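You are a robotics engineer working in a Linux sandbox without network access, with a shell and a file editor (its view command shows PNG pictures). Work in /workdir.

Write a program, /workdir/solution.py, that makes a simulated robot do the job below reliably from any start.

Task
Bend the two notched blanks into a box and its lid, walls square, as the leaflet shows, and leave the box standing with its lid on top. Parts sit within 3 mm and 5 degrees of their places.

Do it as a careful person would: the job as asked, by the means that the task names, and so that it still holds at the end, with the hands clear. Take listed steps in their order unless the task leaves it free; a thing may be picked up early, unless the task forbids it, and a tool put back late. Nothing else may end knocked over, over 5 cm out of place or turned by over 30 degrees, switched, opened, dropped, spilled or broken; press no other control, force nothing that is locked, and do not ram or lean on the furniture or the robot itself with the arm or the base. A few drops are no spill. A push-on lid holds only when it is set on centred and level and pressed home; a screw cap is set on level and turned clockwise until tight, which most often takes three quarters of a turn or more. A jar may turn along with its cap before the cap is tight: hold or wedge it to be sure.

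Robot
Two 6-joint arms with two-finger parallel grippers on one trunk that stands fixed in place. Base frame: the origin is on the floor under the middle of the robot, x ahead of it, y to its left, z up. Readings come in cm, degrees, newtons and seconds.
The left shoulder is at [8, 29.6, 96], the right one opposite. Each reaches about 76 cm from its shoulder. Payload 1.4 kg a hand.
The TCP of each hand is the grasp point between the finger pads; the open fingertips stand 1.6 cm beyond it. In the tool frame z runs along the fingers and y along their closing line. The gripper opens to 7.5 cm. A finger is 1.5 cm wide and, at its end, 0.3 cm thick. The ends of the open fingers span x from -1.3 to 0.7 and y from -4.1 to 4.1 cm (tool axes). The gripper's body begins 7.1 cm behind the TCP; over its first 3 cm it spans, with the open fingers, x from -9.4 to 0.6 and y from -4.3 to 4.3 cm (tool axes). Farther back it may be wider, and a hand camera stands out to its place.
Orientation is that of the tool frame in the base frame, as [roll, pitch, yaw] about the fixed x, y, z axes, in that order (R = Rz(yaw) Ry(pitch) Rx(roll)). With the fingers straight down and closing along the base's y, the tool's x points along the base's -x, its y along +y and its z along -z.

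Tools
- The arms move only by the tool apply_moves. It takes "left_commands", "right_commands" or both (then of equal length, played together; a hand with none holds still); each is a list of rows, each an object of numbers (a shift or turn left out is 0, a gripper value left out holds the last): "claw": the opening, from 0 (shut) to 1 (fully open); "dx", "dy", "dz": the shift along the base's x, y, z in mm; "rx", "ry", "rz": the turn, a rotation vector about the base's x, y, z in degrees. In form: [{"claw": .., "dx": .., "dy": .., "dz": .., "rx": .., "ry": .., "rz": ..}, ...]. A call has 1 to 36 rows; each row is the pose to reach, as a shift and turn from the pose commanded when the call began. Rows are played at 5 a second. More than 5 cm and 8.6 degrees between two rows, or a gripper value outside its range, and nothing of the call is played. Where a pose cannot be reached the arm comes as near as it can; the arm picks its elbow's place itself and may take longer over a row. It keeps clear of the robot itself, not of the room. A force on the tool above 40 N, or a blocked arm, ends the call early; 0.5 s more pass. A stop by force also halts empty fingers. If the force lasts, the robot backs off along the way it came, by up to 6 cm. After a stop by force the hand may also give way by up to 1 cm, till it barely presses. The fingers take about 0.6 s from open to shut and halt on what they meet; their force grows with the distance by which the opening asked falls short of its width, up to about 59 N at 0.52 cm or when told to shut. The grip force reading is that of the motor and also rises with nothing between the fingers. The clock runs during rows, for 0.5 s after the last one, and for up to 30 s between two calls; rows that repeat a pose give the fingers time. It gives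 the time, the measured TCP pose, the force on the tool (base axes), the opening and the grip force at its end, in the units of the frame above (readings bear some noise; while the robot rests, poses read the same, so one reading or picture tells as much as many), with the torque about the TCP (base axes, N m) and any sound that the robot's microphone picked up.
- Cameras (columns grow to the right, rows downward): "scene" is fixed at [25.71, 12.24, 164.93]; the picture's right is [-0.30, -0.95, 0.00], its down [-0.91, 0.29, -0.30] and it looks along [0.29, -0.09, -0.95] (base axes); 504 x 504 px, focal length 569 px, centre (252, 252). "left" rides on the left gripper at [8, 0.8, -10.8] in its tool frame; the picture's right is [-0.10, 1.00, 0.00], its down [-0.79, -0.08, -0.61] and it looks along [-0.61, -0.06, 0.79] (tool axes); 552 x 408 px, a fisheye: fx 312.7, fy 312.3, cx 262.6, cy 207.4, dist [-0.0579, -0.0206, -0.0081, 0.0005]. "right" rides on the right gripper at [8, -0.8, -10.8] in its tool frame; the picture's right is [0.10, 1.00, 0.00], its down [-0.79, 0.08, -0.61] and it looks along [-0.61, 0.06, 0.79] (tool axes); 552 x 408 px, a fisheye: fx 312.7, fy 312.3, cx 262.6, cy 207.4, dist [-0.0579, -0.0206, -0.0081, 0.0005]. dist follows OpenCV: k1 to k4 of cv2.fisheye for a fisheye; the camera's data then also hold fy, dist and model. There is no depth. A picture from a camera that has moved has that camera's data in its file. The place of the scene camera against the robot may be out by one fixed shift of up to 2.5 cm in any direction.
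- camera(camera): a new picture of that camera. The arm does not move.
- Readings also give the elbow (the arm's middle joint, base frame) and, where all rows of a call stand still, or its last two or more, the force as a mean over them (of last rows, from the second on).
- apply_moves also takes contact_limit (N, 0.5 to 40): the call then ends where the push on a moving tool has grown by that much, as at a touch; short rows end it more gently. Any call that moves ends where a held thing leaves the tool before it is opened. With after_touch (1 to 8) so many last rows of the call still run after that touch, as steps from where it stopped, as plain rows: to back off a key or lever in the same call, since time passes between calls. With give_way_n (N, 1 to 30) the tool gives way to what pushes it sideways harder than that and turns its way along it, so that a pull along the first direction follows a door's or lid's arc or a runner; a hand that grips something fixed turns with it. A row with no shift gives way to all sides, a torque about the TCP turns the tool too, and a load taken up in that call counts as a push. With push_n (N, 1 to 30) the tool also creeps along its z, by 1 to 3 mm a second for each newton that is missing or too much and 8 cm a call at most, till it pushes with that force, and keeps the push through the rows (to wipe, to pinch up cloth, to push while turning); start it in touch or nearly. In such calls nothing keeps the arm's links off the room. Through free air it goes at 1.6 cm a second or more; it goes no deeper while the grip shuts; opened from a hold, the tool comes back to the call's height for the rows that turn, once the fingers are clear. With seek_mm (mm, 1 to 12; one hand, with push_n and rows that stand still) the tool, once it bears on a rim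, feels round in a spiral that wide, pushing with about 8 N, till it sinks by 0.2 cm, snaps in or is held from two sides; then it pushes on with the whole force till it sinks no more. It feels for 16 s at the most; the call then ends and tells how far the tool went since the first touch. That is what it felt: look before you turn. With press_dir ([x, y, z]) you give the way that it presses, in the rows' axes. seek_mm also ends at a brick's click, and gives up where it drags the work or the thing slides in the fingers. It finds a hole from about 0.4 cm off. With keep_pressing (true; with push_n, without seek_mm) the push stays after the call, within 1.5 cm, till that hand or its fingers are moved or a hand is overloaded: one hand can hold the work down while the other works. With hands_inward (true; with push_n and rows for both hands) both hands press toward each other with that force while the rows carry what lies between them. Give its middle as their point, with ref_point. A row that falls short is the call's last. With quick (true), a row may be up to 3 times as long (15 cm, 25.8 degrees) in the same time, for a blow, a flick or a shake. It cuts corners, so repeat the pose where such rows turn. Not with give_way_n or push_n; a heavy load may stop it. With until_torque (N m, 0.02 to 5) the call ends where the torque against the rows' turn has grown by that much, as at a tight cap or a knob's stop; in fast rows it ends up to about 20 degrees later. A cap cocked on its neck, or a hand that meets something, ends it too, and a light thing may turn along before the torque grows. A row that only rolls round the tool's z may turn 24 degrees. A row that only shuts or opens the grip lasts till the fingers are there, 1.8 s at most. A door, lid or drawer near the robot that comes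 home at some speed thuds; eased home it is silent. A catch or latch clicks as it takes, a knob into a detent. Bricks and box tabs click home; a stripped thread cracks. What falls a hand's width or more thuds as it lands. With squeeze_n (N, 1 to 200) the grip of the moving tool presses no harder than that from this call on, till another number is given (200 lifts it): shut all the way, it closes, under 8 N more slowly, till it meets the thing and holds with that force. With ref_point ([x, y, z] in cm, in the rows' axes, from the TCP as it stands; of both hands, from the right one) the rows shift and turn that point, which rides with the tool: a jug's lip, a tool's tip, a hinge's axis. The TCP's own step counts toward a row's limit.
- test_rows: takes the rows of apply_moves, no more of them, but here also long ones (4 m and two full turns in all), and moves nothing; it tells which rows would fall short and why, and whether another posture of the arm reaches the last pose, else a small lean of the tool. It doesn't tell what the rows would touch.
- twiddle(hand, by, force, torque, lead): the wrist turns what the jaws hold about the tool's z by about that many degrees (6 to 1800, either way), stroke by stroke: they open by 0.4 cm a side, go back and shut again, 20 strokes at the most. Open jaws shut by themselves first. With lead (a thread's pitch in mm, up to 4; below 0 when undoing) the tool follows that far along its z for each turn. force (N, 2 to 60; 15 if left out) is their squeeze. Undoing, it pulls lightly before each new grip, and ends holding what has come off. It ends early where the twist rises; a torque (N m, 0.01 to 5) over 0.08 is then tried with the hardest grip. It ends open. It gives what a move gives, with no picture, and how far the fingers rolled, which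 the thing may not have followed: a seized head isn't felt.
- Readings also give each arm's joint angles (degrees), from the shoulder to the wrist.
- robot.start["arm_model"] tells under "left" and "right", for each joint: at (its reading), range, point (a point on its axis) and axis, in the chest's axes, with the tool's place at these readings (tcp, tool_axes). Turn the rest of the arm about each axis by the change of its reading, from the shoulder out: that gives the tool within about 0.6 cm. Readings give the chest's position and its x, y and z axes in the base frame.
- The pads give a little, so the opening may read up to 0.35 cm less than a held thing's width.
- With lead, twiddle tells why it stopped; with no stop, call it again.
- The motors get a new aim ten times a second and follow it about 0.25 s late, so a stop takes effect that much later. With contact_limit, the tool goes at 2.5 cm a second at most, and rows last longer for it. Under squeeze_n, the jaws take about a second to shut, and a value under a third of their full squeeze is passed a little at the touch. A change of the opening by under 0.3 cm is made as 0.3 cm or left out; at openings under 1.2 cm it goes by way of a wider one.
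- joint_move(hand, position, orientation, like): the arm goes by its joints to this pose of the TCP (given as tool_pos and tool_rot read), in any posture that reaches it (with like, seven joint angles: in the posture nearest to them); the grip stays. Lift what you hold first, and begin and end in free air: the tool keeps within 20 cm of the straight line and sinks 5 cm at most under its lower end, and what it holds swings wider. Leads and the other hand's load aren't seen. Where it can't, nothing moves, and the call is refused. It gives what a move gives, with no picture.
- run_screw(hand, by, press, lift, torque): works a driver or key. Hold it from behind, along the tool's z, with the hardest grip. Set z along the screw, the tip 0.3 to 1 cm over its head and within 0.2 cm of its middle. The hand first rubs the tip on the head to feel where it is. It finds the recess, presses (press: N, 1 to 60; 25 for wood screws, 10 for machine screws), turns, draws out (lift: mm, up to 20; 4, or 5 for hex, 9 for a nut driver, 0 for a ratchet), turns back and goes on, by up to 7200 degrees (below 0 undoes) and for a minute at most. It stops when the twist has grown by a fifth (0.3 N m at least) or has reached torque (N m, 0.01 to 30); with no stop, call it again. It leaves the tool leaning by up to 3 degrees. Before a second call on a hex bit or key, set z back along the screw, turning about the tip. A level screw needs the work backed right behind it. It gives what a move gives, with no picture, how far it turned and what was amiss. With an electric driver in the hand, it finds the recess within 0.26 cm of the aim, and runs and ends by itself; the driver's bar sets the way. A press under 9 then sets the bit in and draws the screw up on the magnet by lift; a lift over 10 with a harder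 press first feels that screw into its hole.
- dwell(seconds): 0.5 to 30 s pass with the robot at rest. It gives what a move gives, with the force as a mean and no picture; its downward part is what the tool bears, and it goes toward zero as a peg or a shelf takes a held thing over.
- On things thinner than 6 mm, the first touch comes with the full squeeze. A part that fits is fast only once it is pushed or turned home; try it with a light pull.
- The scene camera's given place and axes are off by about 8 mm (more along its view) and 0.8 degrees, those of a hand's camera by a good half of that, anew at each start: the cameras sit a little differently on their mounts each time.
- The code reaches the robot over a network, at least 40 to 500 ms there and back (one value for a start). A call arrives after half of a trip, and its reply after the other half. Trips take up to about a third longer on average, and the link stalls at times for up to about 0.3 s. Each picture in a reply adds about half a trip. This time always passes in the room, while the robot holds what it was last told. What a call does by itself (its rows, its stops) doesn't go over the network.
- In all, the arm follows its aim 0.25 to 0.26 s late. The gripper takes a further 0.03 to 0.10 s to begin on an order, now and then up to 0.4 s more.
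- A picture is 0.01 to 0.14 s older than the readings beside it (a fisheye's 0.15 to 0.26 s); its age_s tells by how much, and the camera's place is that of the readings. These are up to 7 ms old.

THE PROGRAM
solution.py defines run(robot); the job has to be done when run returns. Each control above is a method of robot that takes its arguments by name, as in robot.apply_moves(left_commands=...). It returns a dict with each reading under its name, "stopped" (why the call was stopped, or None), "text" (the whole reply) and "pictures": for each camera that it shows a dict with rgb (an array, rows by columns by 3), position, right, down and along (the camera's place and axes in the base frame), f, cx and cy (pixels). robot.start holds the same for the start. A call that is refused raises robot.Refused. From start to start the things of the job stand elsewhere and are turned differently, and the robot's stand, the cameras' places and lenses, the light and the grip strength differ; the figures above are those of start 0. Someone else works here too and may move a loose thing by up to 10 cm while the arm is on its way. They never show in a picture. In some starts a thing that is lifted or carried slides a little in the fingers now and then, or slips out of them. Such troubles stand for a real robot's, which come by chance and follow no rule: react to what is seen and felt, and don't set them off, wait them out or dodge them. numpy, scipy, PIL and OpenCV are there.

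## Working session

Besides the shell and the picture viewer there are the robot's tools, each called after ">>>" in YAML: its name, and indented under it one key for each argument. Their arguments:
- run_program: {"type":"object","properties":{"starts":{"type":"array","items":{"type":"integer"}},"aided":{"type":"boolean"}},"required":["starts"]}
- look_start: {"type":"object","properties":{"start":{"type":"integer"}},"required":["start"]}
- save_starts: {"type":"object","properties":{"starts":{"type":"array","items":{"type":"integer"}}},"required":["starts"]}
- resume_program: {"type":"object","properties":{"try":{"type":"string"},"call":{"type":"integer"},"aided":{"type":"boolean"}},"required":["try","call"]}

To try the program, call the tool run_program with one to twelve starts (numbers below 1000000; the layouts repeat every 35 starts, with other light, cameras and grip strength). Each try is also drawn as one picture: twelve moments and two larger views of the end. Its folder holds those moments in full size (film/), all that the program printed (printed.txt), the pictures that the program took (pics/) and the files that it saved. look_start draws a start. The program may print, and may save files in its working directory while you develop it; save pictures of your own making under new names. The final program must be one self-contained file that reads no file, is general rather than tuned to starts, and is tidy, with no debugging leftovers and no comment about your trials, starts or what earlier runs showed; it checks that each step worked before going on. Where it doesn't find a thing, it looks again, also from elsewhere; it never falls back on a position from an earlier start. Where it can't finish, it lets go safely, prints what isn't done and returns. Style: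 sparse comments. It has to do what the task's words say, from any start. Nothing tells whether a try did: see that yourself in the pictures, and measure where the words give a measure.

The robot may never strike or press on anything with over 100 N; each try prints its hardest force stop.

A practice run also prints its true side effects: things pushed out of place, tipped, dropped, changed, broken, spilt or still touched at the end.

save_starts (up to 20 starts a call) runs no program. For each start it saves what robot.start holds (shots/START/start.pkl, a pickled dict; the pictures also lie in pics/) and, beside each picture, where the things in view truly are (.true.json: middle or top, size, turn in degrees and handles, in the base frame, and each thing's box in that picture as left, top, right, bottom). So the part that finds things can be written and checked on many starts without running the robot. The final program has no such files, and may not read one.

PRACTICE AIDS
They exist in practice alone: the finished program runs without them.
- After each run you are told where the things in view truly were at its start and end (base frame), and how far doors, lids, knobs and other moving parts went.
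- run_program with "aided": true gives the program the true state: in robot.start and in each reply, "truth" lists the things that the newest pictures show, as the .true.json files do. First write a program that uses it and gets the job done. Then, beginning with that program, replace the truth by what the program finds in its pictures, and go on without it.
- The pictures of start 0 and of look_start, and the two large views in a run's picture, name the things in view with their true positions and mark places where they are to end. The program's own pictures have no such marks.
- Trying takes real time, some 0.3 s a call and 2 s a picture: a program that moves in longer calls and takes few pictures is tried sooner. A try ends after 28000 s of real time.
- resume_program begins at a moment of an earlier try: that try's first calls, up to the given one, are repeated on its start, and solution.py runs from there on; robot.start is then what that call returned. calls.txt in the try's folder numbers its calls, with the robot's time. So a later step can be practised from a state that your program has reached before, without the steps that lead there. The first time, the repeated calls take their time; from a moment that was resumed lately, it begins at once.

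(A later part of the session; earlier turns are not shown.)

```bash
cd /workdir && cat src/c_vision.py src/d_tray.py
```

```text
# ---------------------------------------------------------------- pictures

class View:
    """A picture with its lens; `pose` takes camera axes to the frame of the readings."""

    def __init__(self, picture):
        self.data = picture
        u, _, vt = np.linalg.svd(np.stack([picture[k] for k in ("right", "down", "along")], 1))
        self.pose = frame(picture["position"], u @ vt)
        rgb = picture["rgb"].astype("f4")
        self.grey = cv2.GaussianBlur(rgb.mean(2), (0, 0), 0.5)
        self.warmth = cv2.GaussianBlur(np.log((rgb[..., 0] + 8) / (rgb[..., 2] + 8)), (0, 0), 0.9)
        self.clear_to = np.full(self.grey.shape, 255, "u1")  # how far each pixel sees, in half centimetres
        if picture.get("model") == "fisheye":
            v, u = np.indices(self.grey.shape)
            self.clear_to[np.hypot(u - picture["cx"], v - picture["cy"]) > 0.88 * picture["f"]] = 0

    def pixels(self, Q):
        d = self.data
        x, y, z = Q[..., 0], Q[..., 1], Q[..., 2]
        if d.get("model") == "fisheye":
            r = np.hypot(x, y) + 1e-12
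            t = np.minimum(np.arctan2(r, z), 1.35)
            k, t2 = d["dist"], t * t
            s = t * (1 + t2 * (k[0] + t2 * (k[1] + t2 * (k[2] + t2 * k[3])))) / r
        else:
            s = 1 / np.maximum(z, 1e-3)
        return np.stack([d["cx"] + d["f"] * s * x, d["cy"] + d.get("fy", d["f"]) * s * y], -1)

    def project(self, P):
        return self.pixels(apply(inv(self.pose), P))

    def normals(self, Q, along):
        u = self.pixels(Q)
        d = unit(self.pixels(Q + 0.01 * along) - u)
        return u, np.c_[-d[:, 1], d[:, 0]]

    def hide(self, pieces, grow):
        """Marks what lies behind these convex pieces, given in camera axes, as not to be used."""
        for Q in pieces:
            Q = Q[Q[:, 2] > 0.5]
            if len(Q) > 2:
                hull, mask = cv2.convexHull(np.round(self.pixels(Q)).astype("i4")), np.full_like(self.clear_to, 255)
                cv2.fillPoly(mask, [hull], int(2 * norm(Q).min()))
                cv2.polylines(mask, [hull], True, int(2 * norm(Q).min()), 2 * grow + 1)
                self.clear_to = np.minimum(self.clear_to, mask)

    def shows(self, u, distance=120):
        return sample(self.clear_to, u, 0, 0) > 2 * distance + 1


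def sample(image, u, order=1, outside=None):
    mode = dict(mode="nearest") if outside is None else dict(cval=outside)
    return map_coordinates(image, [u[..., 1], u[..., 0]], order=order, **mode)


def peaks(strength, steps):
    """Place and height of each row's highest value, to a fraction of a step."""
    i, k = np.arange(len(strength)), np.clip(strength.argmax(1), 1, len(steps) - 2)
    a, b, c = strength[i, k - 1], strength[i, k], strength[i, k + 1]
    part = np.clip(0.5 * (a - c) / (np.minimum(a - 2 * b + c, 0) - 1e-9), -1, 1)
    return steps[k] + part * (steps[1] - steps[0]), b


def slopes(f, n, h=1e-3):
    r = f(np.zeros(n))
    return r, np.stack([(f(h * e) - r) / h for e in np.eye(n)], 1)


# ---------------------------------------------------------------- the gripper's shape

FRONT, TIP = 0.62, 1.5


def finger_outer(z):
    return 0.287 + 0.175 * (TIP - z) + 0.238 * np.maximum(0, -1.18 - z)


def finger_back(z):
    return -0.618 - 0.98 * (1.3 - z) + 0.0373 * z * z


def finger_corners(z):
    """Where a finger touches things: x and thickness at its front and at its back."""
    return (0.69, min(finger_outer(z), 2) - 0.14), (min(0.67 * z - 2.2, finger_back(z)), 0.55 - 0.16 * z)


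def finger_outline(gap):
    """Points and directions along the fingers' outline, as the hand's own camera sees it."""
    points, along = [], []
    for s in (-1, 1):
        curves = ((lambda z: np.c_[FRONT + 0 * z, s * (gap / 2 + finger_outer(z)), z], np.arange(1.3, -5.1, -0.2), s),
                  (lambda z: np.c_[finger_back(z), s * (gap / 2 + 0.034 - 0.054 * z), z], np.arange(0.9, -3, -0.2), -s))
        for curve, z, way in curves:
            points.append(curve(z))
            along.append(way * unit(curve(z + 0.01) - curve(z)))
        points.append([(FRONT, s * (gap / 2 + y), TIP) for y in (0.07, 0.09, 0.11)])
        along.append([(0, -1, 0)] * 3)
    return np.vstack(points), np.vstack(along)


def cuboid(x, y, z):
    return np.array([(a, b, c) for a in np.linspace(*x, 4) for b in np.linspace(*y, 4) for c in np.linspace(*z, 4)])


def gripper_pieces(gap):
    """Convex pieces of fingers and body in the tool frame."""
    pieces = []
    for s in (-1, 1):
        for span in ((1.6, -1.18), (-1.18, -5.3), (-5.3, -7.1)):
            pieces.append(np.array([(x, s * (gap / 2 + y), z) for z in np.linspace(*span, 4)
                                    for x, y in ((FRONT, 0), (FRONT, min(finger_outer(z), 2.5)), (finger_back(z) - 0.1, 0))]))
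    return pieces + [cuboid((-9.4, 0.9), (-5, 5), (-10, -6.6))]


def find_mount(view, given, gap):
    """The camera's true pose in the tool frame, from where it sees the fingers; None if unclear."""
    P, along = finger_outline(gap)
    Q = apply(inv(given), P)
    _, n = view.normals(Q, along @ given[:3, :3])
    grid = np.arange(-1.8, 1.81, 0.12)
    moves = np.stack(np.meshgrid(grid, grid, np.arange(-2, 2.01, 0.4)), -1).reshape(-1, 3)
    u, log = view.pixels(Q[None, ::2] - moves[:, None]), np.log(view.grey + 5)
    score = np.minimum(sample(log, u + 3 * n[::2], 0) - sample(log, u - 3 * n[::2], 0), 0.8).mean(1)
    x = np.r_[0, 0, 0, given[:3, :3] @ moves[score.argmax()]]
    prior = 1 / vec(0.3, 0.3, 0.3, 0.6, 0.6, 0.6) ** 2
    for reach in (7, 5, 3, 3, 2, 2, 2):
        T = nudge(given, x)
        u, n = view.normals(apply(inv(T), P), along @ T[:3, :3])
        steps = np.arange(-reach - 1, reach + 1.01, 0.5)
        grey = sample(view.grey, u[:, None] + n[:, None] * steps[:, None])
        off, rise = peaks(grey[:, 2:] - grey[:, :-2], steps[1:-1])
        r, J = slopes(lambda d: ((view.pixels(apply(inv(nudge(given, x + d)), P)) - u) * n).sum(1) - off, 6)
        w = 2.0 * (rise > 8) / (1 + (r / (0.25 * reach)) ** 2)
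        x = x - np.linalg.solve(J.T @ (J * w[:, None]) + np.diag(prior), J.T @ (w * r) + prior * x)
    good = (np.abs(r) < 0.6) & (rise > 8)
    tips = ((np.abs(r) < 1) & (rise > 6))[P[:, 2] == TIP].reshape(2, 3).sum(1)
    return nudge(given, x) if good.mean() > 0.55 and tips.min() >= 2 else None


# ---------------------------------------------------------------- the blanks

SHEET = 0.07
FAR, LEFT, NEAR, RIGHT = range(4)
LONG, ENDS = [LEFT, RIGHT], [NEAR, FAR]
OUTWARD = np.array([(1, 0, 0), (0, 1, 0), (-1, 0, 0), (0, -1, 0)], float)
HINGE = np.cross(UP, OUTWARD)


class Tray:
    """A blank: its floor is the x-y plane of `pose`, and its four flaps fold toward -z."""

    def __init__(self, name, length, width, wall, block_height):
        self.name, self.wall, self.block_height = name, wall, block_height
        self.reach = vec(length, width, length, width) / 2
        self.span = vec(width, length, width, length) / 2
        self.angles = np.zeros(4)
        self.seat = self.holder = self.vacated = None
        self.side_known, self.formed = True, False
        self.torque, self.grip_depth = 0.07 * self.span, 0.4 + 0.6 * wall
        rows = []
        for i, span in enumerate(self.span):
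            for u in np.arange(0.25 - span, span - 0.2, 0.25):
                rows += [(i, u, wall, 0), (i, u, 0, 2)]
            rows += [(i, s * span, r, s) for r in np.arange(0.3, wall - 0.15, 0.2) for s in (-1, 1)]
        rows = np.array(sorted(rows, key=lambda row: (row[0], row[3])))
        self.flap, self.u, self.r = rows[:, 0].astype(int), rows[:, 1], rows[:, 2]
        self.kind = rows[:, 3].astype(int)
        self.edge = 4 * self.flap + self.kind + 1

    @property
    def pose(self):
        return self.seat if self.holder is None else self.holder.pose @ self.seat

    @pose.setter
    def pose(self, T):
        self.seat = T if self.holder is None else inv(self.holder.pose) @ T

    @property
    def folded(self):
        return self.angles[1:].min() > 80 and self.angles[FAR] > 45

    @property
    def squared(self):
        return self.angles[FAR] > 86

    @property
    def flare(self):
        """How far the rim of the far wall stands out."""
        return self.wall * max(np.cos(np.radians(self.angles[FAR])), 0)

    @property
    def rim_up(self):
        """In a hand: whether its rim would be up with the fingers pointing down."""
        return self.seat[2, 2] < 0 if self.holder is None else self.seat[2, 2] > 0

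    @property
    def on_side(self):
        return slant(self.pose) > 60

    @property
    def block(self):
        """The pose of the top of its forming block."""
        return self.pose if self.vacated is None else self.vacated

    def axes(self, angles):
        """Each flap's direction from its hinge, and its outer normal."""
        c, s = np.cos(np.radians(angles))[:, None], np.sin(np.radians(angles))[:, None]
        return c * OUTWARD - s * UP, s * OUTWARD + c * UP

    def points(self, angles):
        i = self.flap
        return self.reach[i, None] * OUTWARD[i] + self.u[:, None] * HINGE[i] + self.r[:, None] * self.axes(angles)[0][i]

    def plates(self, angles):
        """Middle and half sides of the floor and the flaps."""
        way = self.axes(angles)[0] * self.wall / 2
        return [(0 * UP, self.reach[0] * OUTWARD[0], self.reach[1] * OUTWARD[1])] + [
            (self.reach[i] * OUTWARD[i] + way[i], way[i], self.span[i] * HINGE[i]) for i in range(4)]

    def hull(self):
        """Points all over the folded tray, in its own frame."""
        return cuboid((-self.reach[0], self.reach[0] + self.flare), (-self.reach[1], self.reach[1]), (-self.wall, 0))

    def block_plates(self):
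        x, y, z = (self.reach[0] - 0.1) * OUTWARD[0], (self.reach[1] - 0.1) * OUTWARD[1], UP * (self.block_height / 2 - 0.05)
        middle = -UP * (self.block_height / 2 + 0.05)
        return [(middle + s * n, a, b) for n, a, b in ((x, y, z), (y, x, z), (z, x, y)) for s in (-1, 1)]


def placed(T, plates):
    return [(apply(T, c), T[:3, :3] @ a, T[:3, :3] @ b) for c, a, b in plates]


def blocked(Q, plates, slack):
    """Which of these points, in camera axes, lie behind one of the plates."""
    hit, distance = np.zeros(len(Q), bool), np.linalg.norm(Q, axis=1)
    for c, a, b in plates:
        n = unit(np.cross(a, b))
        t = (c @ n) / (Q @ n + 1e-9)
        X = t[:, None] * Q - c
        hit |= ((t > 0) & ((1 - t) * distance > 0.35) & (np.abs(X @ unit(a)) < np.linalg.norm(a) + slack)
                & (np.abs(X @ unit(b)) < np.linalg.norm(b) + slack))
    return hit


def visible_edges(view, tray, T, angles, others):
    """The tray's edge samples that the view shows: index, thickness offset, pixel, outward normal."""
    X = inv(view.pose) @ T
    i, kind = tray.flap, tray.kind
    way, face = (v[i] for v in tray.axes(angles))
    fold, side = (kind == 2)[:, None], (np.abs(kind) == 1)[:, None]
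    Q = apply(X, tray.points(angles))
    sight = unit(-Q) @ X[:3, :3]
    along = np.where(side, way, HINGE[i])
    outward = np.where(fold, unit(face + UP), np.where(side, kind[:, None] * HINGE[i], way))
    across = np.cross(along, sight)
    across *= np.sign((across * outward).sum(1))[:, None]
    extra = SHEET / 2 * np.where(fold, face + UP, face * np.sign((face * across).sum(1))[:, None])
    Q = Q + extra @ X[:3, :3].T
    u, n = view.normals(Q, along @ X[:3, :3].T)
    n *= np.sign(((view.pixels(Q + 0.01 * across @ X[:3, :3].T) - u) * n).sum(1))[:, None]
    seen = view.shows(u, norm(Q)) & (np.abs((along * sight).sum(1)) < 0.93)
    seen &= ~side[:, 0] | (not tray.folded) | (angles[i] < 80) | (np.maximum((sight * face).sum(1), (sight * outward).sum(1)) > 0.05)
    seen &= (kind != 2) | ((angles[i] > 25) & (np.maximum(sight[:, 2], (sight * face).sum(1)) > 0.05))
    seen &= ~blocked(Q, placed(X, tray.plates(angles)), -0.02) & ~blocked(Q, placed(inv(view.pose), others), 0.1)
    return np.flatnonzero(seen), extra[seen], u[seen], n[seen]


def edge_strength(view, u, n, steps):
    """How strongly brightness and colour change at each step along the normals."""
    line = u[:, None] + n[:, None] * np.r_[steps[0] - 0.5, steps, steps[-1] + 0.5][:, None]
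    grey, warmth = sample(view.grey, line), sample(view.warmth, line)
    light = np.abs(grey[:, 2:] - grey[:, :-2]) / (grey.mean(1, keepdims=True) + 25)
    return light + np.maximum(warmth[:, 2:] - warmth[:, :-2], 0)


def misses(view, tray, T, angles, edges):
    """How the samples move along their normals as the tray's pose and angles change."""
    index, extra, u, n = edges

    def across(d):
        Q = apply(inv(view.pose) @ nudge(T, d), tray.points(angles + d[6:])[index] + extra)
        return (view.pixels(Q) * n).sum(1)

    return slopes(across, 10)[1]


def rough_fits(view, tray, spread, others):
    """Changes of pose and angles, drawn from their spread, that lay many samples on edges."""
    edges = visible_edges(view, tray, tray.pose, tray.angles, others)
    if len(edges[0]) < 25:
        return []
    J, root = misses(view, tray, tray.pose, tray.angles, edges), np.linalg.cholesky(spread)
    steps, rng, fits = np.arange(-60, 60.1, 0.5), np.random.default_rng(0), []
    strength = np.minimum(edge_strength(view, edges[2], edges[3], steps), 0.15).astype("f4")
    wide = np.sqrt(((J @ root) ** 2).sum(1).mean())
    for blur in (0.6, 0.25):
        z = 1.3 * rng.standard_normal((600, 10))
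        for shrink in (1, 0.6, 0.35, 0.2, 0.1):
            width = 2 * max(1, blur * shrink * wide)
            soft = cv2.GaussianBlur(cv2.dilate(strength, np.ones((1, 2 * int(width / 2) + 1))), (0, 1), width / 2)
            at = np.clip(np.round(z @ (J @ root).T * 2).astype(int) + 120, 0, 240)
            best = z[np.argsort((z * z).sum(1) * 0.0005 - soft[np.arange(len(J)), at].mean(1))[:15]]
            z = np.vstack([best, np.repeat(best, 39, 0) + 0.5 * shrink * rng.standard_normal((585, 10))])
        fits.append(root @ z[0])
    return fits


def swung_flaps(view, tray, x, doubt, others):
    """The change x with each doubtful flap swung to where its edges show best."""
    x, steps = x.copy(), np.arange(-1.5, 1.6, 0.5)
    for flap in np.flatnonzero(doubt > 4):
        scores = {}
        for angle in range(0, 94, 3):
            x[6 + flap] = change = angle - tray.angles[flap]
            if abs(change) < 4 * doubt[flap]:
                index, _, u, n = visible_edges(view, tray, nudge(tray.pose, x), tray.angles + x[6:], others)
                own = (tray.flap[index] == flap) & (tray.kind[index] != 2)
                strength = edge_strength(view, u[own], n[own], steps).max(1)
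                scores[change] = (np.minimum(strength / 0.05, 2) - 1).sum() - 0.5 * (change / doubt[flap]) ** 2
        x[6 + flap] = max(scores, key=scores.get, default=0)
    return x


class Fit(namedtuple("Fit", "merit change information share count")):
    """A change of pose and angles, the picture's information about it, and the share and number
    of the visible samples that found an edge."""

    def __gt__(self, other):
        return self.merit > other.merit


def fit_tray(view, tray, spread, others, x, reaches=(7, 5, 4, 3, 2, 2, 1.5)):
    """Lays the tray's edges on the picture's, beginning with the change x."""
    prior = inv(spread)
    for reach in reaches:
        pose, angles = nudge(tray.pose, x), tray.angles + x[6:]
        edges = index, _, u, n = visible_edges(view, tray, pose, angles, others)
        if len(index) < 25:
            return Fit(0.0, x, np.zeros((10, 10)), 0.0, 0)
        steps = np.arange(-reach - 0.5, reach + 0.51, 0.5)
        close = (tray.edge[index, None] == tray.edge[index]) & (np.abs(index[:, None] - index) <= 2)
        strength = close @ edge_strength(view, u, n, steps) / close.sum(1, keepdims=True)
        off, height = peaks(np.sqrt(strength) * np.exp(-0.25 * (steps / (reach + 1)) ** 2), steps)
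        clear = (height > 0.17) & (np.abs(off) < reach + 0.2)
        trust = clear * np.minimum(height / 0.3, 1) ** 2
        # Samples on one edge share their errors, so a long edge counts for less than its length.
        trust = trust / (0.15 + 0.08 * np.bincount(tray.edge[index], trust, 16)[tray.edge[index]])
        J, d = misses(view, tray, pose, angles, edges), np.zeros(10)
        for scale in (0.6, 0.35, 0.25, 0.25):
            w = trust / (1 + ((J @ d - off) / max(scale * reach, 0.5)) ** 2)
            information = J.T @ (J * w[:, None])
            d = np.linalg.solve(information + prior, J.T @ (w * off) - prior @ x)
        x = x + d
    found = clear & (np.abs(J @ d - off) < 0.9)
    return Fit(found.sum() * found.mean() ** 2 - 0.5 * x @ prior @ x, x, information, found.mean(), int(found.sum()))


def search(view, tray, height):
    """Likely places of the tray's top outline at this height, anywhere on the near part of the bench."""
    cell = 0.3
    X, Y = np.meshgrid(np.arange(12, 78, cell), np.arange(-52, 52, cell), indexing="ij")
    u = view.project(np.stack([X, Y, X * 0 + height], -1))
    usable = cv2.erode(view.shows(u).astype("u1"), np.ones((5, 5), "u1"))
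    light, warmth = (np.gradient(cv2.GaussianBlur(sample(m, u), (0, 0), 1.0)) for m in (np.log(view.grey + 20), view.warmth))
    outline = (tray.kind == 2) == (tray.angles[tray.flap] > 30)
    P = tray.points(tray.angles)[outline]
    normal = np.where((np.abs(tray.kind) == 1)[:, None], tray.kind[:, None] * HINGE[tray.flap], OUTWARD[tray.flap])[outline]
    best = []
    for yaw in range(-90, 90, 4):
        R, score = rot((0, 0, yaw)), 0
        for out in OUTWARD:
            a, b, _ = R @ out
            edge = (np.minimum(np.abs(a * light[0] + b * light[1]) / 0.06, 1)
                    + np.clip((a * warmth[0] + b * warmth[1]) / 0.025, -1, 1)) / 2
            kernel = np.zeros((81, 81), "f4")
            np.add.at(kernel, tuple(np.round(P[normal @ out > 0.5] @ R.T / cell).astype(int).T[:2] + 40), 1 / len(P))
            score = score + cv2.filter2D(np.where(usable, edge, 0.2).astype("f4"), -1, kernel, borderType=cv2.BORDER_CONSTANT)
        k = np.unravel_index(score.argmax(), score.shape)
        best.append((float(score[k]), shift(X[k], Y[k], height) @ turn(z=yaw)))
    poses = []
    for score, T in sorted(best, key=lambda b: -b[0]):
        if score > 0.3 and all(np.linalg.norm(between(T, other)[3:]) > 2 for other in poses):
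            poses.append(T)
    return poses[:3]
```

```bash
cd /workdir && cat src/e_world.py
```

```text
# ---------------------------------------------------------------- what is where

JOINT_ERROR = vec(1.0, 1.4, 1.6, 3.0, 1.7, 2.7)
LOCAL_ERROR = vec(0.4, 0.4, 0.3, 0.1, 0.1, 0.13)


def hand_spheres(gap):
    """Centres and radii in the tool frame; the fingers come first."""
    rows = [(x, s * (gap / 2 + y), z, 0.05 * (1.5 - z)) for z in (1.5, 0.5, -0.7, -2, -3.8, -5.8) for s in (-1, 1)
            for x, y in np.linspace(*finger_corners(z), 3)]
    rows += [(x, y, -8.5, 1.9) for x in (-0.9, -4.4, -7.9) for y in (-3.2, 0, 3.2)]
    rows += [(-4.4, 0, z, 3.3) for z in (-11.5, -14.5, -17.5)]
    rows += [(1.5, 0, -12, 1.2), (4.5, 0, -12, 1.2), (8.7, 0, -11.7, 2.6)]
    return np.array(rows)[:, :3], np.array(rows)[:, 3]


FINGERS = slice(0, 36)


def arm_spheres(arm, q, gap, load=None):
    T, points, axes = arm.chain(q)
    centres, radii = hand_spheres(gap)
    if load is not None:
        centres, radii = np.vstack([centres, apply(load.seat, load.hull())]), np.r_[radii, np.full(64, 0.5)]
    shoulder, elbow, wrist, motor = (points[..., i, :] for i in (1, 2, 3, 4))
    links = [motor, motor + 2.2 * unit(motor - apply(T, (-4.4, 0, -16.7))), wrist, (motor + wrist) / 2]
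    links += [wrist + t * (elbow - wrist) for t in (0.2, 0.4, 0.6, 0.8, 1)] + [(shoulder + elbow) / 2]
    return np.concatenate([apply(T, centres), np.stack(links, -2)], -2), np.r_[radii, 3.6, 3.6, 4.3, 3.6, 3.8, 3.8, 3.8, 4, 5, 4.5]


def apart(a, b):
    """The least distance between two sets of spheres, for each set in the stack `a`."""
    d = cdist(a[0].reshape(-1, 3), b[0]).reshape(a[0].shape[:-1] + (-1,))
    return (d - a[1][:, None] - b[1]).min((-1, -2))


def distance(P, solids):
    d = np.full(P.shape[:-1], 99.0)
    for T, half in solids:
        q = np.abs((P - T[:3, 3]) @ T[:3, :3]) - half
        d = np.minimum(d, norm(np.maximum(q, 0)) + np.minimum(q.max(-1), 0))
    return d


def sheet_solids(tray, but=None):
    return [(frame(c, np.stack([unit(a), unit(b), unit(np.cross(a, b))], 1)), vec(norm(a), norm(b), SHEET / 2))
            for i, (c, a, b) in enumerate(placed(tray.pose, tray.plates(tray.angles))) if i - 1 != but]


def block_solid(tray):
    return tray.block @ shift(z=-tray.block_height / 2 - 0.05), vec(tray.reach[0] - 0.1, tray.reach[1] - 0.1, tray.block_height / 2)


class World:
    """The parts' poses and the arms' errors, kept by one Kalman filter."""

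    def __init__(self, rig):
        self.rig, self.rng = rig, np.random.default_rng(1)
        self.box, self.lid = self.trays = Tray("box", 14.0, 5.4, 3.6, 4.4), Tray("lid", 14.4, 5.8, 2.2, 3.0)
        self.slot = {rig.left: 0, rig.right: 12, self.box: 24, self.lid: 34}
        self.spread = np.diag(np.r_[JOINT_ERROR, LOCAL_ERROR, JOINT_ERROR, LOCAL_ERROR, np.ones(20)] ** 2)
        for tray in self.trays:
            self.forget(self.part(tray, 6, 4), 0.1)
        self.baulk = self.bare = None

    @property
    def known(self):
        return [tray for tray in self.trays if tray.seat is not None]

    @property
    def bench(self):
        return np.mean([tray.block[2, 3] - tray.block_height - SHEET / 2 for tray in self.known] or [76])

    @property
    def covered(self):
        """Whether the lid lies over the box."""
        both = len(self.known) == 2 and self.lid.holder is None and self.box.holder is None
        return both and norm((self.lid.pose - self.box.pose)[:2, 3]) < 2

    def load(self, arm):
        return next((tray for tray in self.trays if tray.holder is arm), None)

    def part(self, tray, first=0, count=10):
        return np.arange(count) + self.slot[tray] + first

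    def forget(self, i, doubt):
        self.spread[i, :] = self.spread[:, i] = 0
        self.spread[i, i] = np.square(doubt)

    def loosen(self, tray, tilt=0.0, yaw=0.0, xy=0.0, z=0.0):
        i = self.part(tray, 0, 6)
        self.spread[i, i] += vec(tilt, tilt, yaw, xy, xy, z) ** 2

    def place(self, tray, T, tilt, yaw, xy, z):
        tray.pose = T
        self.forget(self.part(tray, 0, 6), vec(tilt, tilt, yaw, xy, xy, z))

    def hand_over(self, tray, arm):
        """From now on the tray rides in this hand, or with None rests where it is."""
        T = tray.pose
        tray.vacated, tray.holder = tray.block, arm
        self.place(tray, T, 2, 2, 0.5, 0.5)
        for flap in LONG:
            self.swing(tray, flap, 90, 1)

    def swing(self, tray, flap, angle, doubt):
        tray.angles[flap] = np.clip(angle, 0, 92)
        self.forget(self.part(tray, 6 + flap, 1), doubt)

    def unsettle(self, arm, fresh=False):
        """Under a changing load the joints' play shifts the hand unread."""
        i = self.part(arm, 6, 6)
        if fresh:
            arm.local = np.zeros(6)
            self.forget(i, LOCAL_ERROR)
        else:
            self.spread[i, i] += vec(0.7, 0.7, 0.7, 0.3, 0.3, 0.3) ** 2

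    def flap_doubt(self, tray):
        return np.sqrt(np.diag(self.spread)[self.part(tray, 6, 4)])

    def picture(self, camera):
        return View(self.rig.robot.camera(camera=camera)["pictures"][camera])

    def view(self, arm):
        """A new picture of this hand's camera, posed in the true frame, with the robot masked out."""
        view = self.picture(arm.side)
        arm.reading = view.pose @ inv(arm.given_mount)
        d, i = between(arm.seen_at, arm.reading), self.part(arm, 6, 6)
        lasting = np.exp(-norm(d[3:]) / 12 - norm(d[:3]) / 35)
        arm.seen_at, arm.local = arm.reading, arm.local * lasting
        self.spread[i, :] *= lasting
        self.spread[:, i] *= lasting
        self.spread[i, i] += (1 - lasting ** 2) * LOCAL_ERROR ** 2
        view.pose = arm.pose @ arm.mount
        view.hide([apply(inv(arm.mount), P) for P in gripper_pieces(arm.gap)], 3)
        other = self.rig.other(arm)
        centres, radii = arm_spheres(other, other.joints, other.gap)
        balls = centres[FINGERS.stop:, None] + radii[FINGERS.stop:, None, None] * unit(cuboid((-1, 1), (-1, 1), (-1, 1)))
        view.hide([apply(inv(view.pose), P) for P in [apply(other.pose, P) for P in gripper_pieces(other.gap)] + list(balls)], 6)
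        return view

    def screens(self, tray):
        """Whatever else may hide this tray's edges."""
        plates = [p for other in self.known for p in placed(other.block, other.block_plates())]
        return plates + [p for other in self.known if other is not tray for p in placed(other.pose, other.plates(other.angles))]

    def relative(self, arm, tray):
        """How the filter's state changes the tray as this arm's hand sees it."""
        H, origin = np.zeros((10, len(self.spread))), tray.pose[:3, 3]
        H[:, self.part(tray)] = np.eye(10)
        for each, sign in [(arm, -1)] + [(tray.holder, 1)] * (tray.holder is not None):
            T, points, axes = each.chain(each.joints)
            points, axes = np.vstack([points] + [T[:3, 3]] * 3), np.vstack([axes, np.eye(3)])
            H[:6, self.part(each, 0, 9)] += sign * np.c_[axes, np.radians(np.cross(axes, origin - points))].T
            H[3:6, self.part(each, 9, 3)] += sign * np.eye(3)
        return H

    def doubt(self, arm, tray):
        H = self.relative(arm, tray)
        return float(np.sqrt(np.trace((H @ self.spread @ H.T)[3:6, 3:6])))

    def match(self, arm, view, tray):
        """The best fit of the tray's edges to this view, within the doubt about its pose."""
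        view.pose = arm.pose @ arm.mount
        H, others = self.relative(arm, tray), self.screens(tray)
        S = H @ self.spread @ H.T + 1e-6 * np.eye(10)
        fits = [fit_tray(view, tray, S, others, x) for x in [np.zeros(10)] + rough_fits(view, tray, S, others)]
        if self.flap_doubt(tray).max() > 4:
            x = swung_flaps(view, tray, max(fits).change, self.flap_doubt(tray), others)
            fits.append(fit_tray(view, tray, S, others, x, (3, 2, 2, 1.5)))
        return max(fits), H, S

    def observe(self, arm, view, tray, least=0.0):
        """Corrects the state by the tray's edges in this view; tells whether they were found."""
        fit, H, S = self.match(arm, view, tray)
        keep(side=arm.side, name=tray.name, cam=view.pose, T=tray.pose, angles=tray.angles, S=S, x=fit.change, others=self.screens(tray), share=fit.share, count=fit.count, hidden=cv2.imencode('.png', view.clear_to)[1])  # dev
        note('  see', arm.side[0], tray.name, int(100 * fit.share), fit.count, 'chi', round(fit.change @ inv(S) @ fit.change), fit.change[:6].round(1).tolist(), (tray.angles + fit.change[6:]).round().astype(int).tolist())  # dev
        if fit.share < max(least, 0.6 if tray.folded else 0.72) or fit.count < 40 or fit.change @ inv(S) @ fit.change > 80:
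            return False
        gain = self.spread @ H.T @ inv(S)
        self.spread = self.spread - gain @ (S - inv(inv(S) + fit.information)) @ gain.T
        self.spread = (self.spread + self.spread.T) / 2
        d = gain @ fit.change
        for each in self.known:
            each.pose, each.angles = nudge(each.pose, d[self.part(each)]), each.angles + d[self.part(each, 6, 4)]
        for each in self.rig.arms:
            each.offsets, each.local = each.offsets + d[self.part(each, 0, 6)], each.local + d[self.part(each, 6, 6)]
        return True

    def look(self, arm, tray):
        return self.observe(arm, self.view(arm), tray)

    def choose(self, arm, view, tray, poses, doubts, least, merit=0.0):
        """Puts the tray at the one of these poses that fits the view best, if that fits well."""
        before, merits = (tray.seat, self.spread.copy()), []
        for T in poses:
            self.place(tray, T, *doubts)
            fit = self.match(arm, view, tray)[0]
            merits.append(fit.merit * (fit.share >= least))
        if max(merits, default=0) > max(merit, 0):
            self.place(tray, poses[np.argmax(merits)], *doubts)
            if self.observe(arm, view, tray, least):
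                return True
        tray.seat, self.spread = before
        return False

    def is_bare_block(self, view, T):
        """Whether this outline is that of an emptied block, which is warmer in colour than tin."""
        if all(tray.vacated is None or norm((tray.vacated - T)[:2, 3]) > 3 for tray in self.trays):
            return False
        top, around = (np.median(sample(view.warmth, view.project(apply(T, cuboid((-x, x), (-y, y), (z, z))))))
                       for x, y, z in ((5, 1.5, 0), (16, 12, self.bench - T[2, 3])))
        return around - top < 0.22

    def find(self, arm, view, tray):
        """Searches the whole view for the tray; tells whether it is there."""
        view.pose, bench = arm.pose @ arm.mount, self.bench
        if tray.vacated is None:
            poses = search(view, tray, bench + tray.block_height)
        else:
            poses = search(view, tray, bench + tray.wall) + search(view, tray, bench + tray.block_height + 1)
            edgewise = Tray(tray.name, 2 * tray.reach[FAR], tray.wall, 2 * tray.reach[LEFT], 0)
            edgewise.angles = tray.angles
            poses += [T @ shift(0, -tray.wall / 2, -tray.reach[LEFT]) @ turn(x=90) for T in search(view, edgewise, bench + edgewise.wall)]
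            poses = [T for T in poses if not self.is_bare_block(view, T)]
        if tray.seat is not None:
            poses = [T for T in poses if norm((T - tray.pose)[:2, 3]) < (16 if tray.vacated is None else 45)]
        if tray is self.box and self.lid.seat is not None and self.lid.holder is None:
            poses = [T for T in poses if norm((T - self.lid.pose)[:2, 3]) > 3]
        found = self.choose(arm, view, tray, poses, (0.2 if tray.vacated is None else 8, 4, 2, 2), 0.78)
        tray.side_known &= not found or tray.vacated is None
        return found

    def find_baulk(self, view):
        """The front foot of the dark timber behind the blanks."""
        x, yaw, y = np.meshgrid(np.arange(40, 80, 0.25), np.arange(-10, 10.1, 1), np.arange(-22, 30, 1.0), indexing="ij")
        x = x - y * np.tan(np.radians(yaw))
        u = [view.project(np.stack([x + dx, y, 0 * y + self.bench], -1)) for dx in (-0.7, 0.7, 4)]
        before, foot, face = (sample(np.log(view.grey + 10), v) for v in u)
        seen = np.all([view.shows(v) for v in u], 0)
        score = (np.clip(before - np.maximum(foot, face), 0, 1) * seen).sum(-1) / (seen.sum(-1) + 6)
        k = np.unravel_index(score.argmax(), score.shape)
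        note('baulk', float(score[k]), float(x[k][22]), float(yaw[k][0]))  # dev
        if score[k] > 0.25:
            self.baulk = shift(x[k][22], 0, self.bench) @ turn(z=yaw[k][0])

    def find_room(self, views):
        """A map of how far each place on the bench is from anything that doesn't look like bare bench."""
        P = np.stack(np.meshgrid(np.arange(10, 70, 0.5), np.arange(-40, 50, 0.5), [self.bench], indexing="ij"), -1)[:, :, 0]
        off, bare = distance(P, [block_solid(tray) for tray in self.known]), np.zeros(P.shape[:2], bool)
        for view in views:
            u = view.project(P)
            seen = view.shows(u)
            around = seen & (off > 3) & (off < 9)
            if around.sum() > 200:
                light, warmth = np.log(sample(view.grey, u) + 10), sample(view.warmth, u)
                bare |= seen & (np.abs(light - np.median(light[around])) < 0.28) & (np.abs(warmth - np.median(warmth[around])) < 0.13)
        bare = cv2.medianBlur(bare.astype("u1"), 3)
        self.bare = cv2.distanceTransform(np.pad(bare[1:-1, 1:-1], 1), cv2.DIST_L2, 5) / 2

    def bareness(self, P):
        return sample(self.bare, (P[..., 1::-1] - (-40, 10)) * 2, 1, 0)

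    def margin(self, P):
        """How far these points are from anything else on the bench."""
        return np.minimum(self.bareness(P), distance(P, self.solids([tray for tray in self.known if tray.holder])))

    def solids(self, but=()):
        fixed = []
        if self.baulk is not None:
            fixed += [(self.baulk @ shift(15, 0, 4.5), vec(15, 70, 4.5)),
                      (self.baulk @ shift(1.6, 0, 9) @ turn(y=16) @ shift(10, 0, 15), vec(10, 70, 15))]
        for tray in self.known:
            fixed += [block_solid(tray)] * (tray not in but or tray.vacated is not None) + sheet_solids(tray) * (tray not in but)
        return fixed

    def room(self, spheres, touched=None, carried=None):
        """The free distance around an arm; its fingers may be at the `touched` tray."""
        P, radii = spheres
        d = np.minimum(distance(P, self.solids((touched, carried))), P[..., 2] - self.bench - np.where(radii > 1, 1.0, -0.8))
        if touched is not None and touched.holder is None:
            body = P[..., FINGERS.stop:, :]
            d[..., FINGERS.stop:] = np.minimum(d[..., FINGERS.stop:], distance(body, sheet_solids(touched) + [block_solid(touched)]))
        return (d - radii).min(-1)
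```

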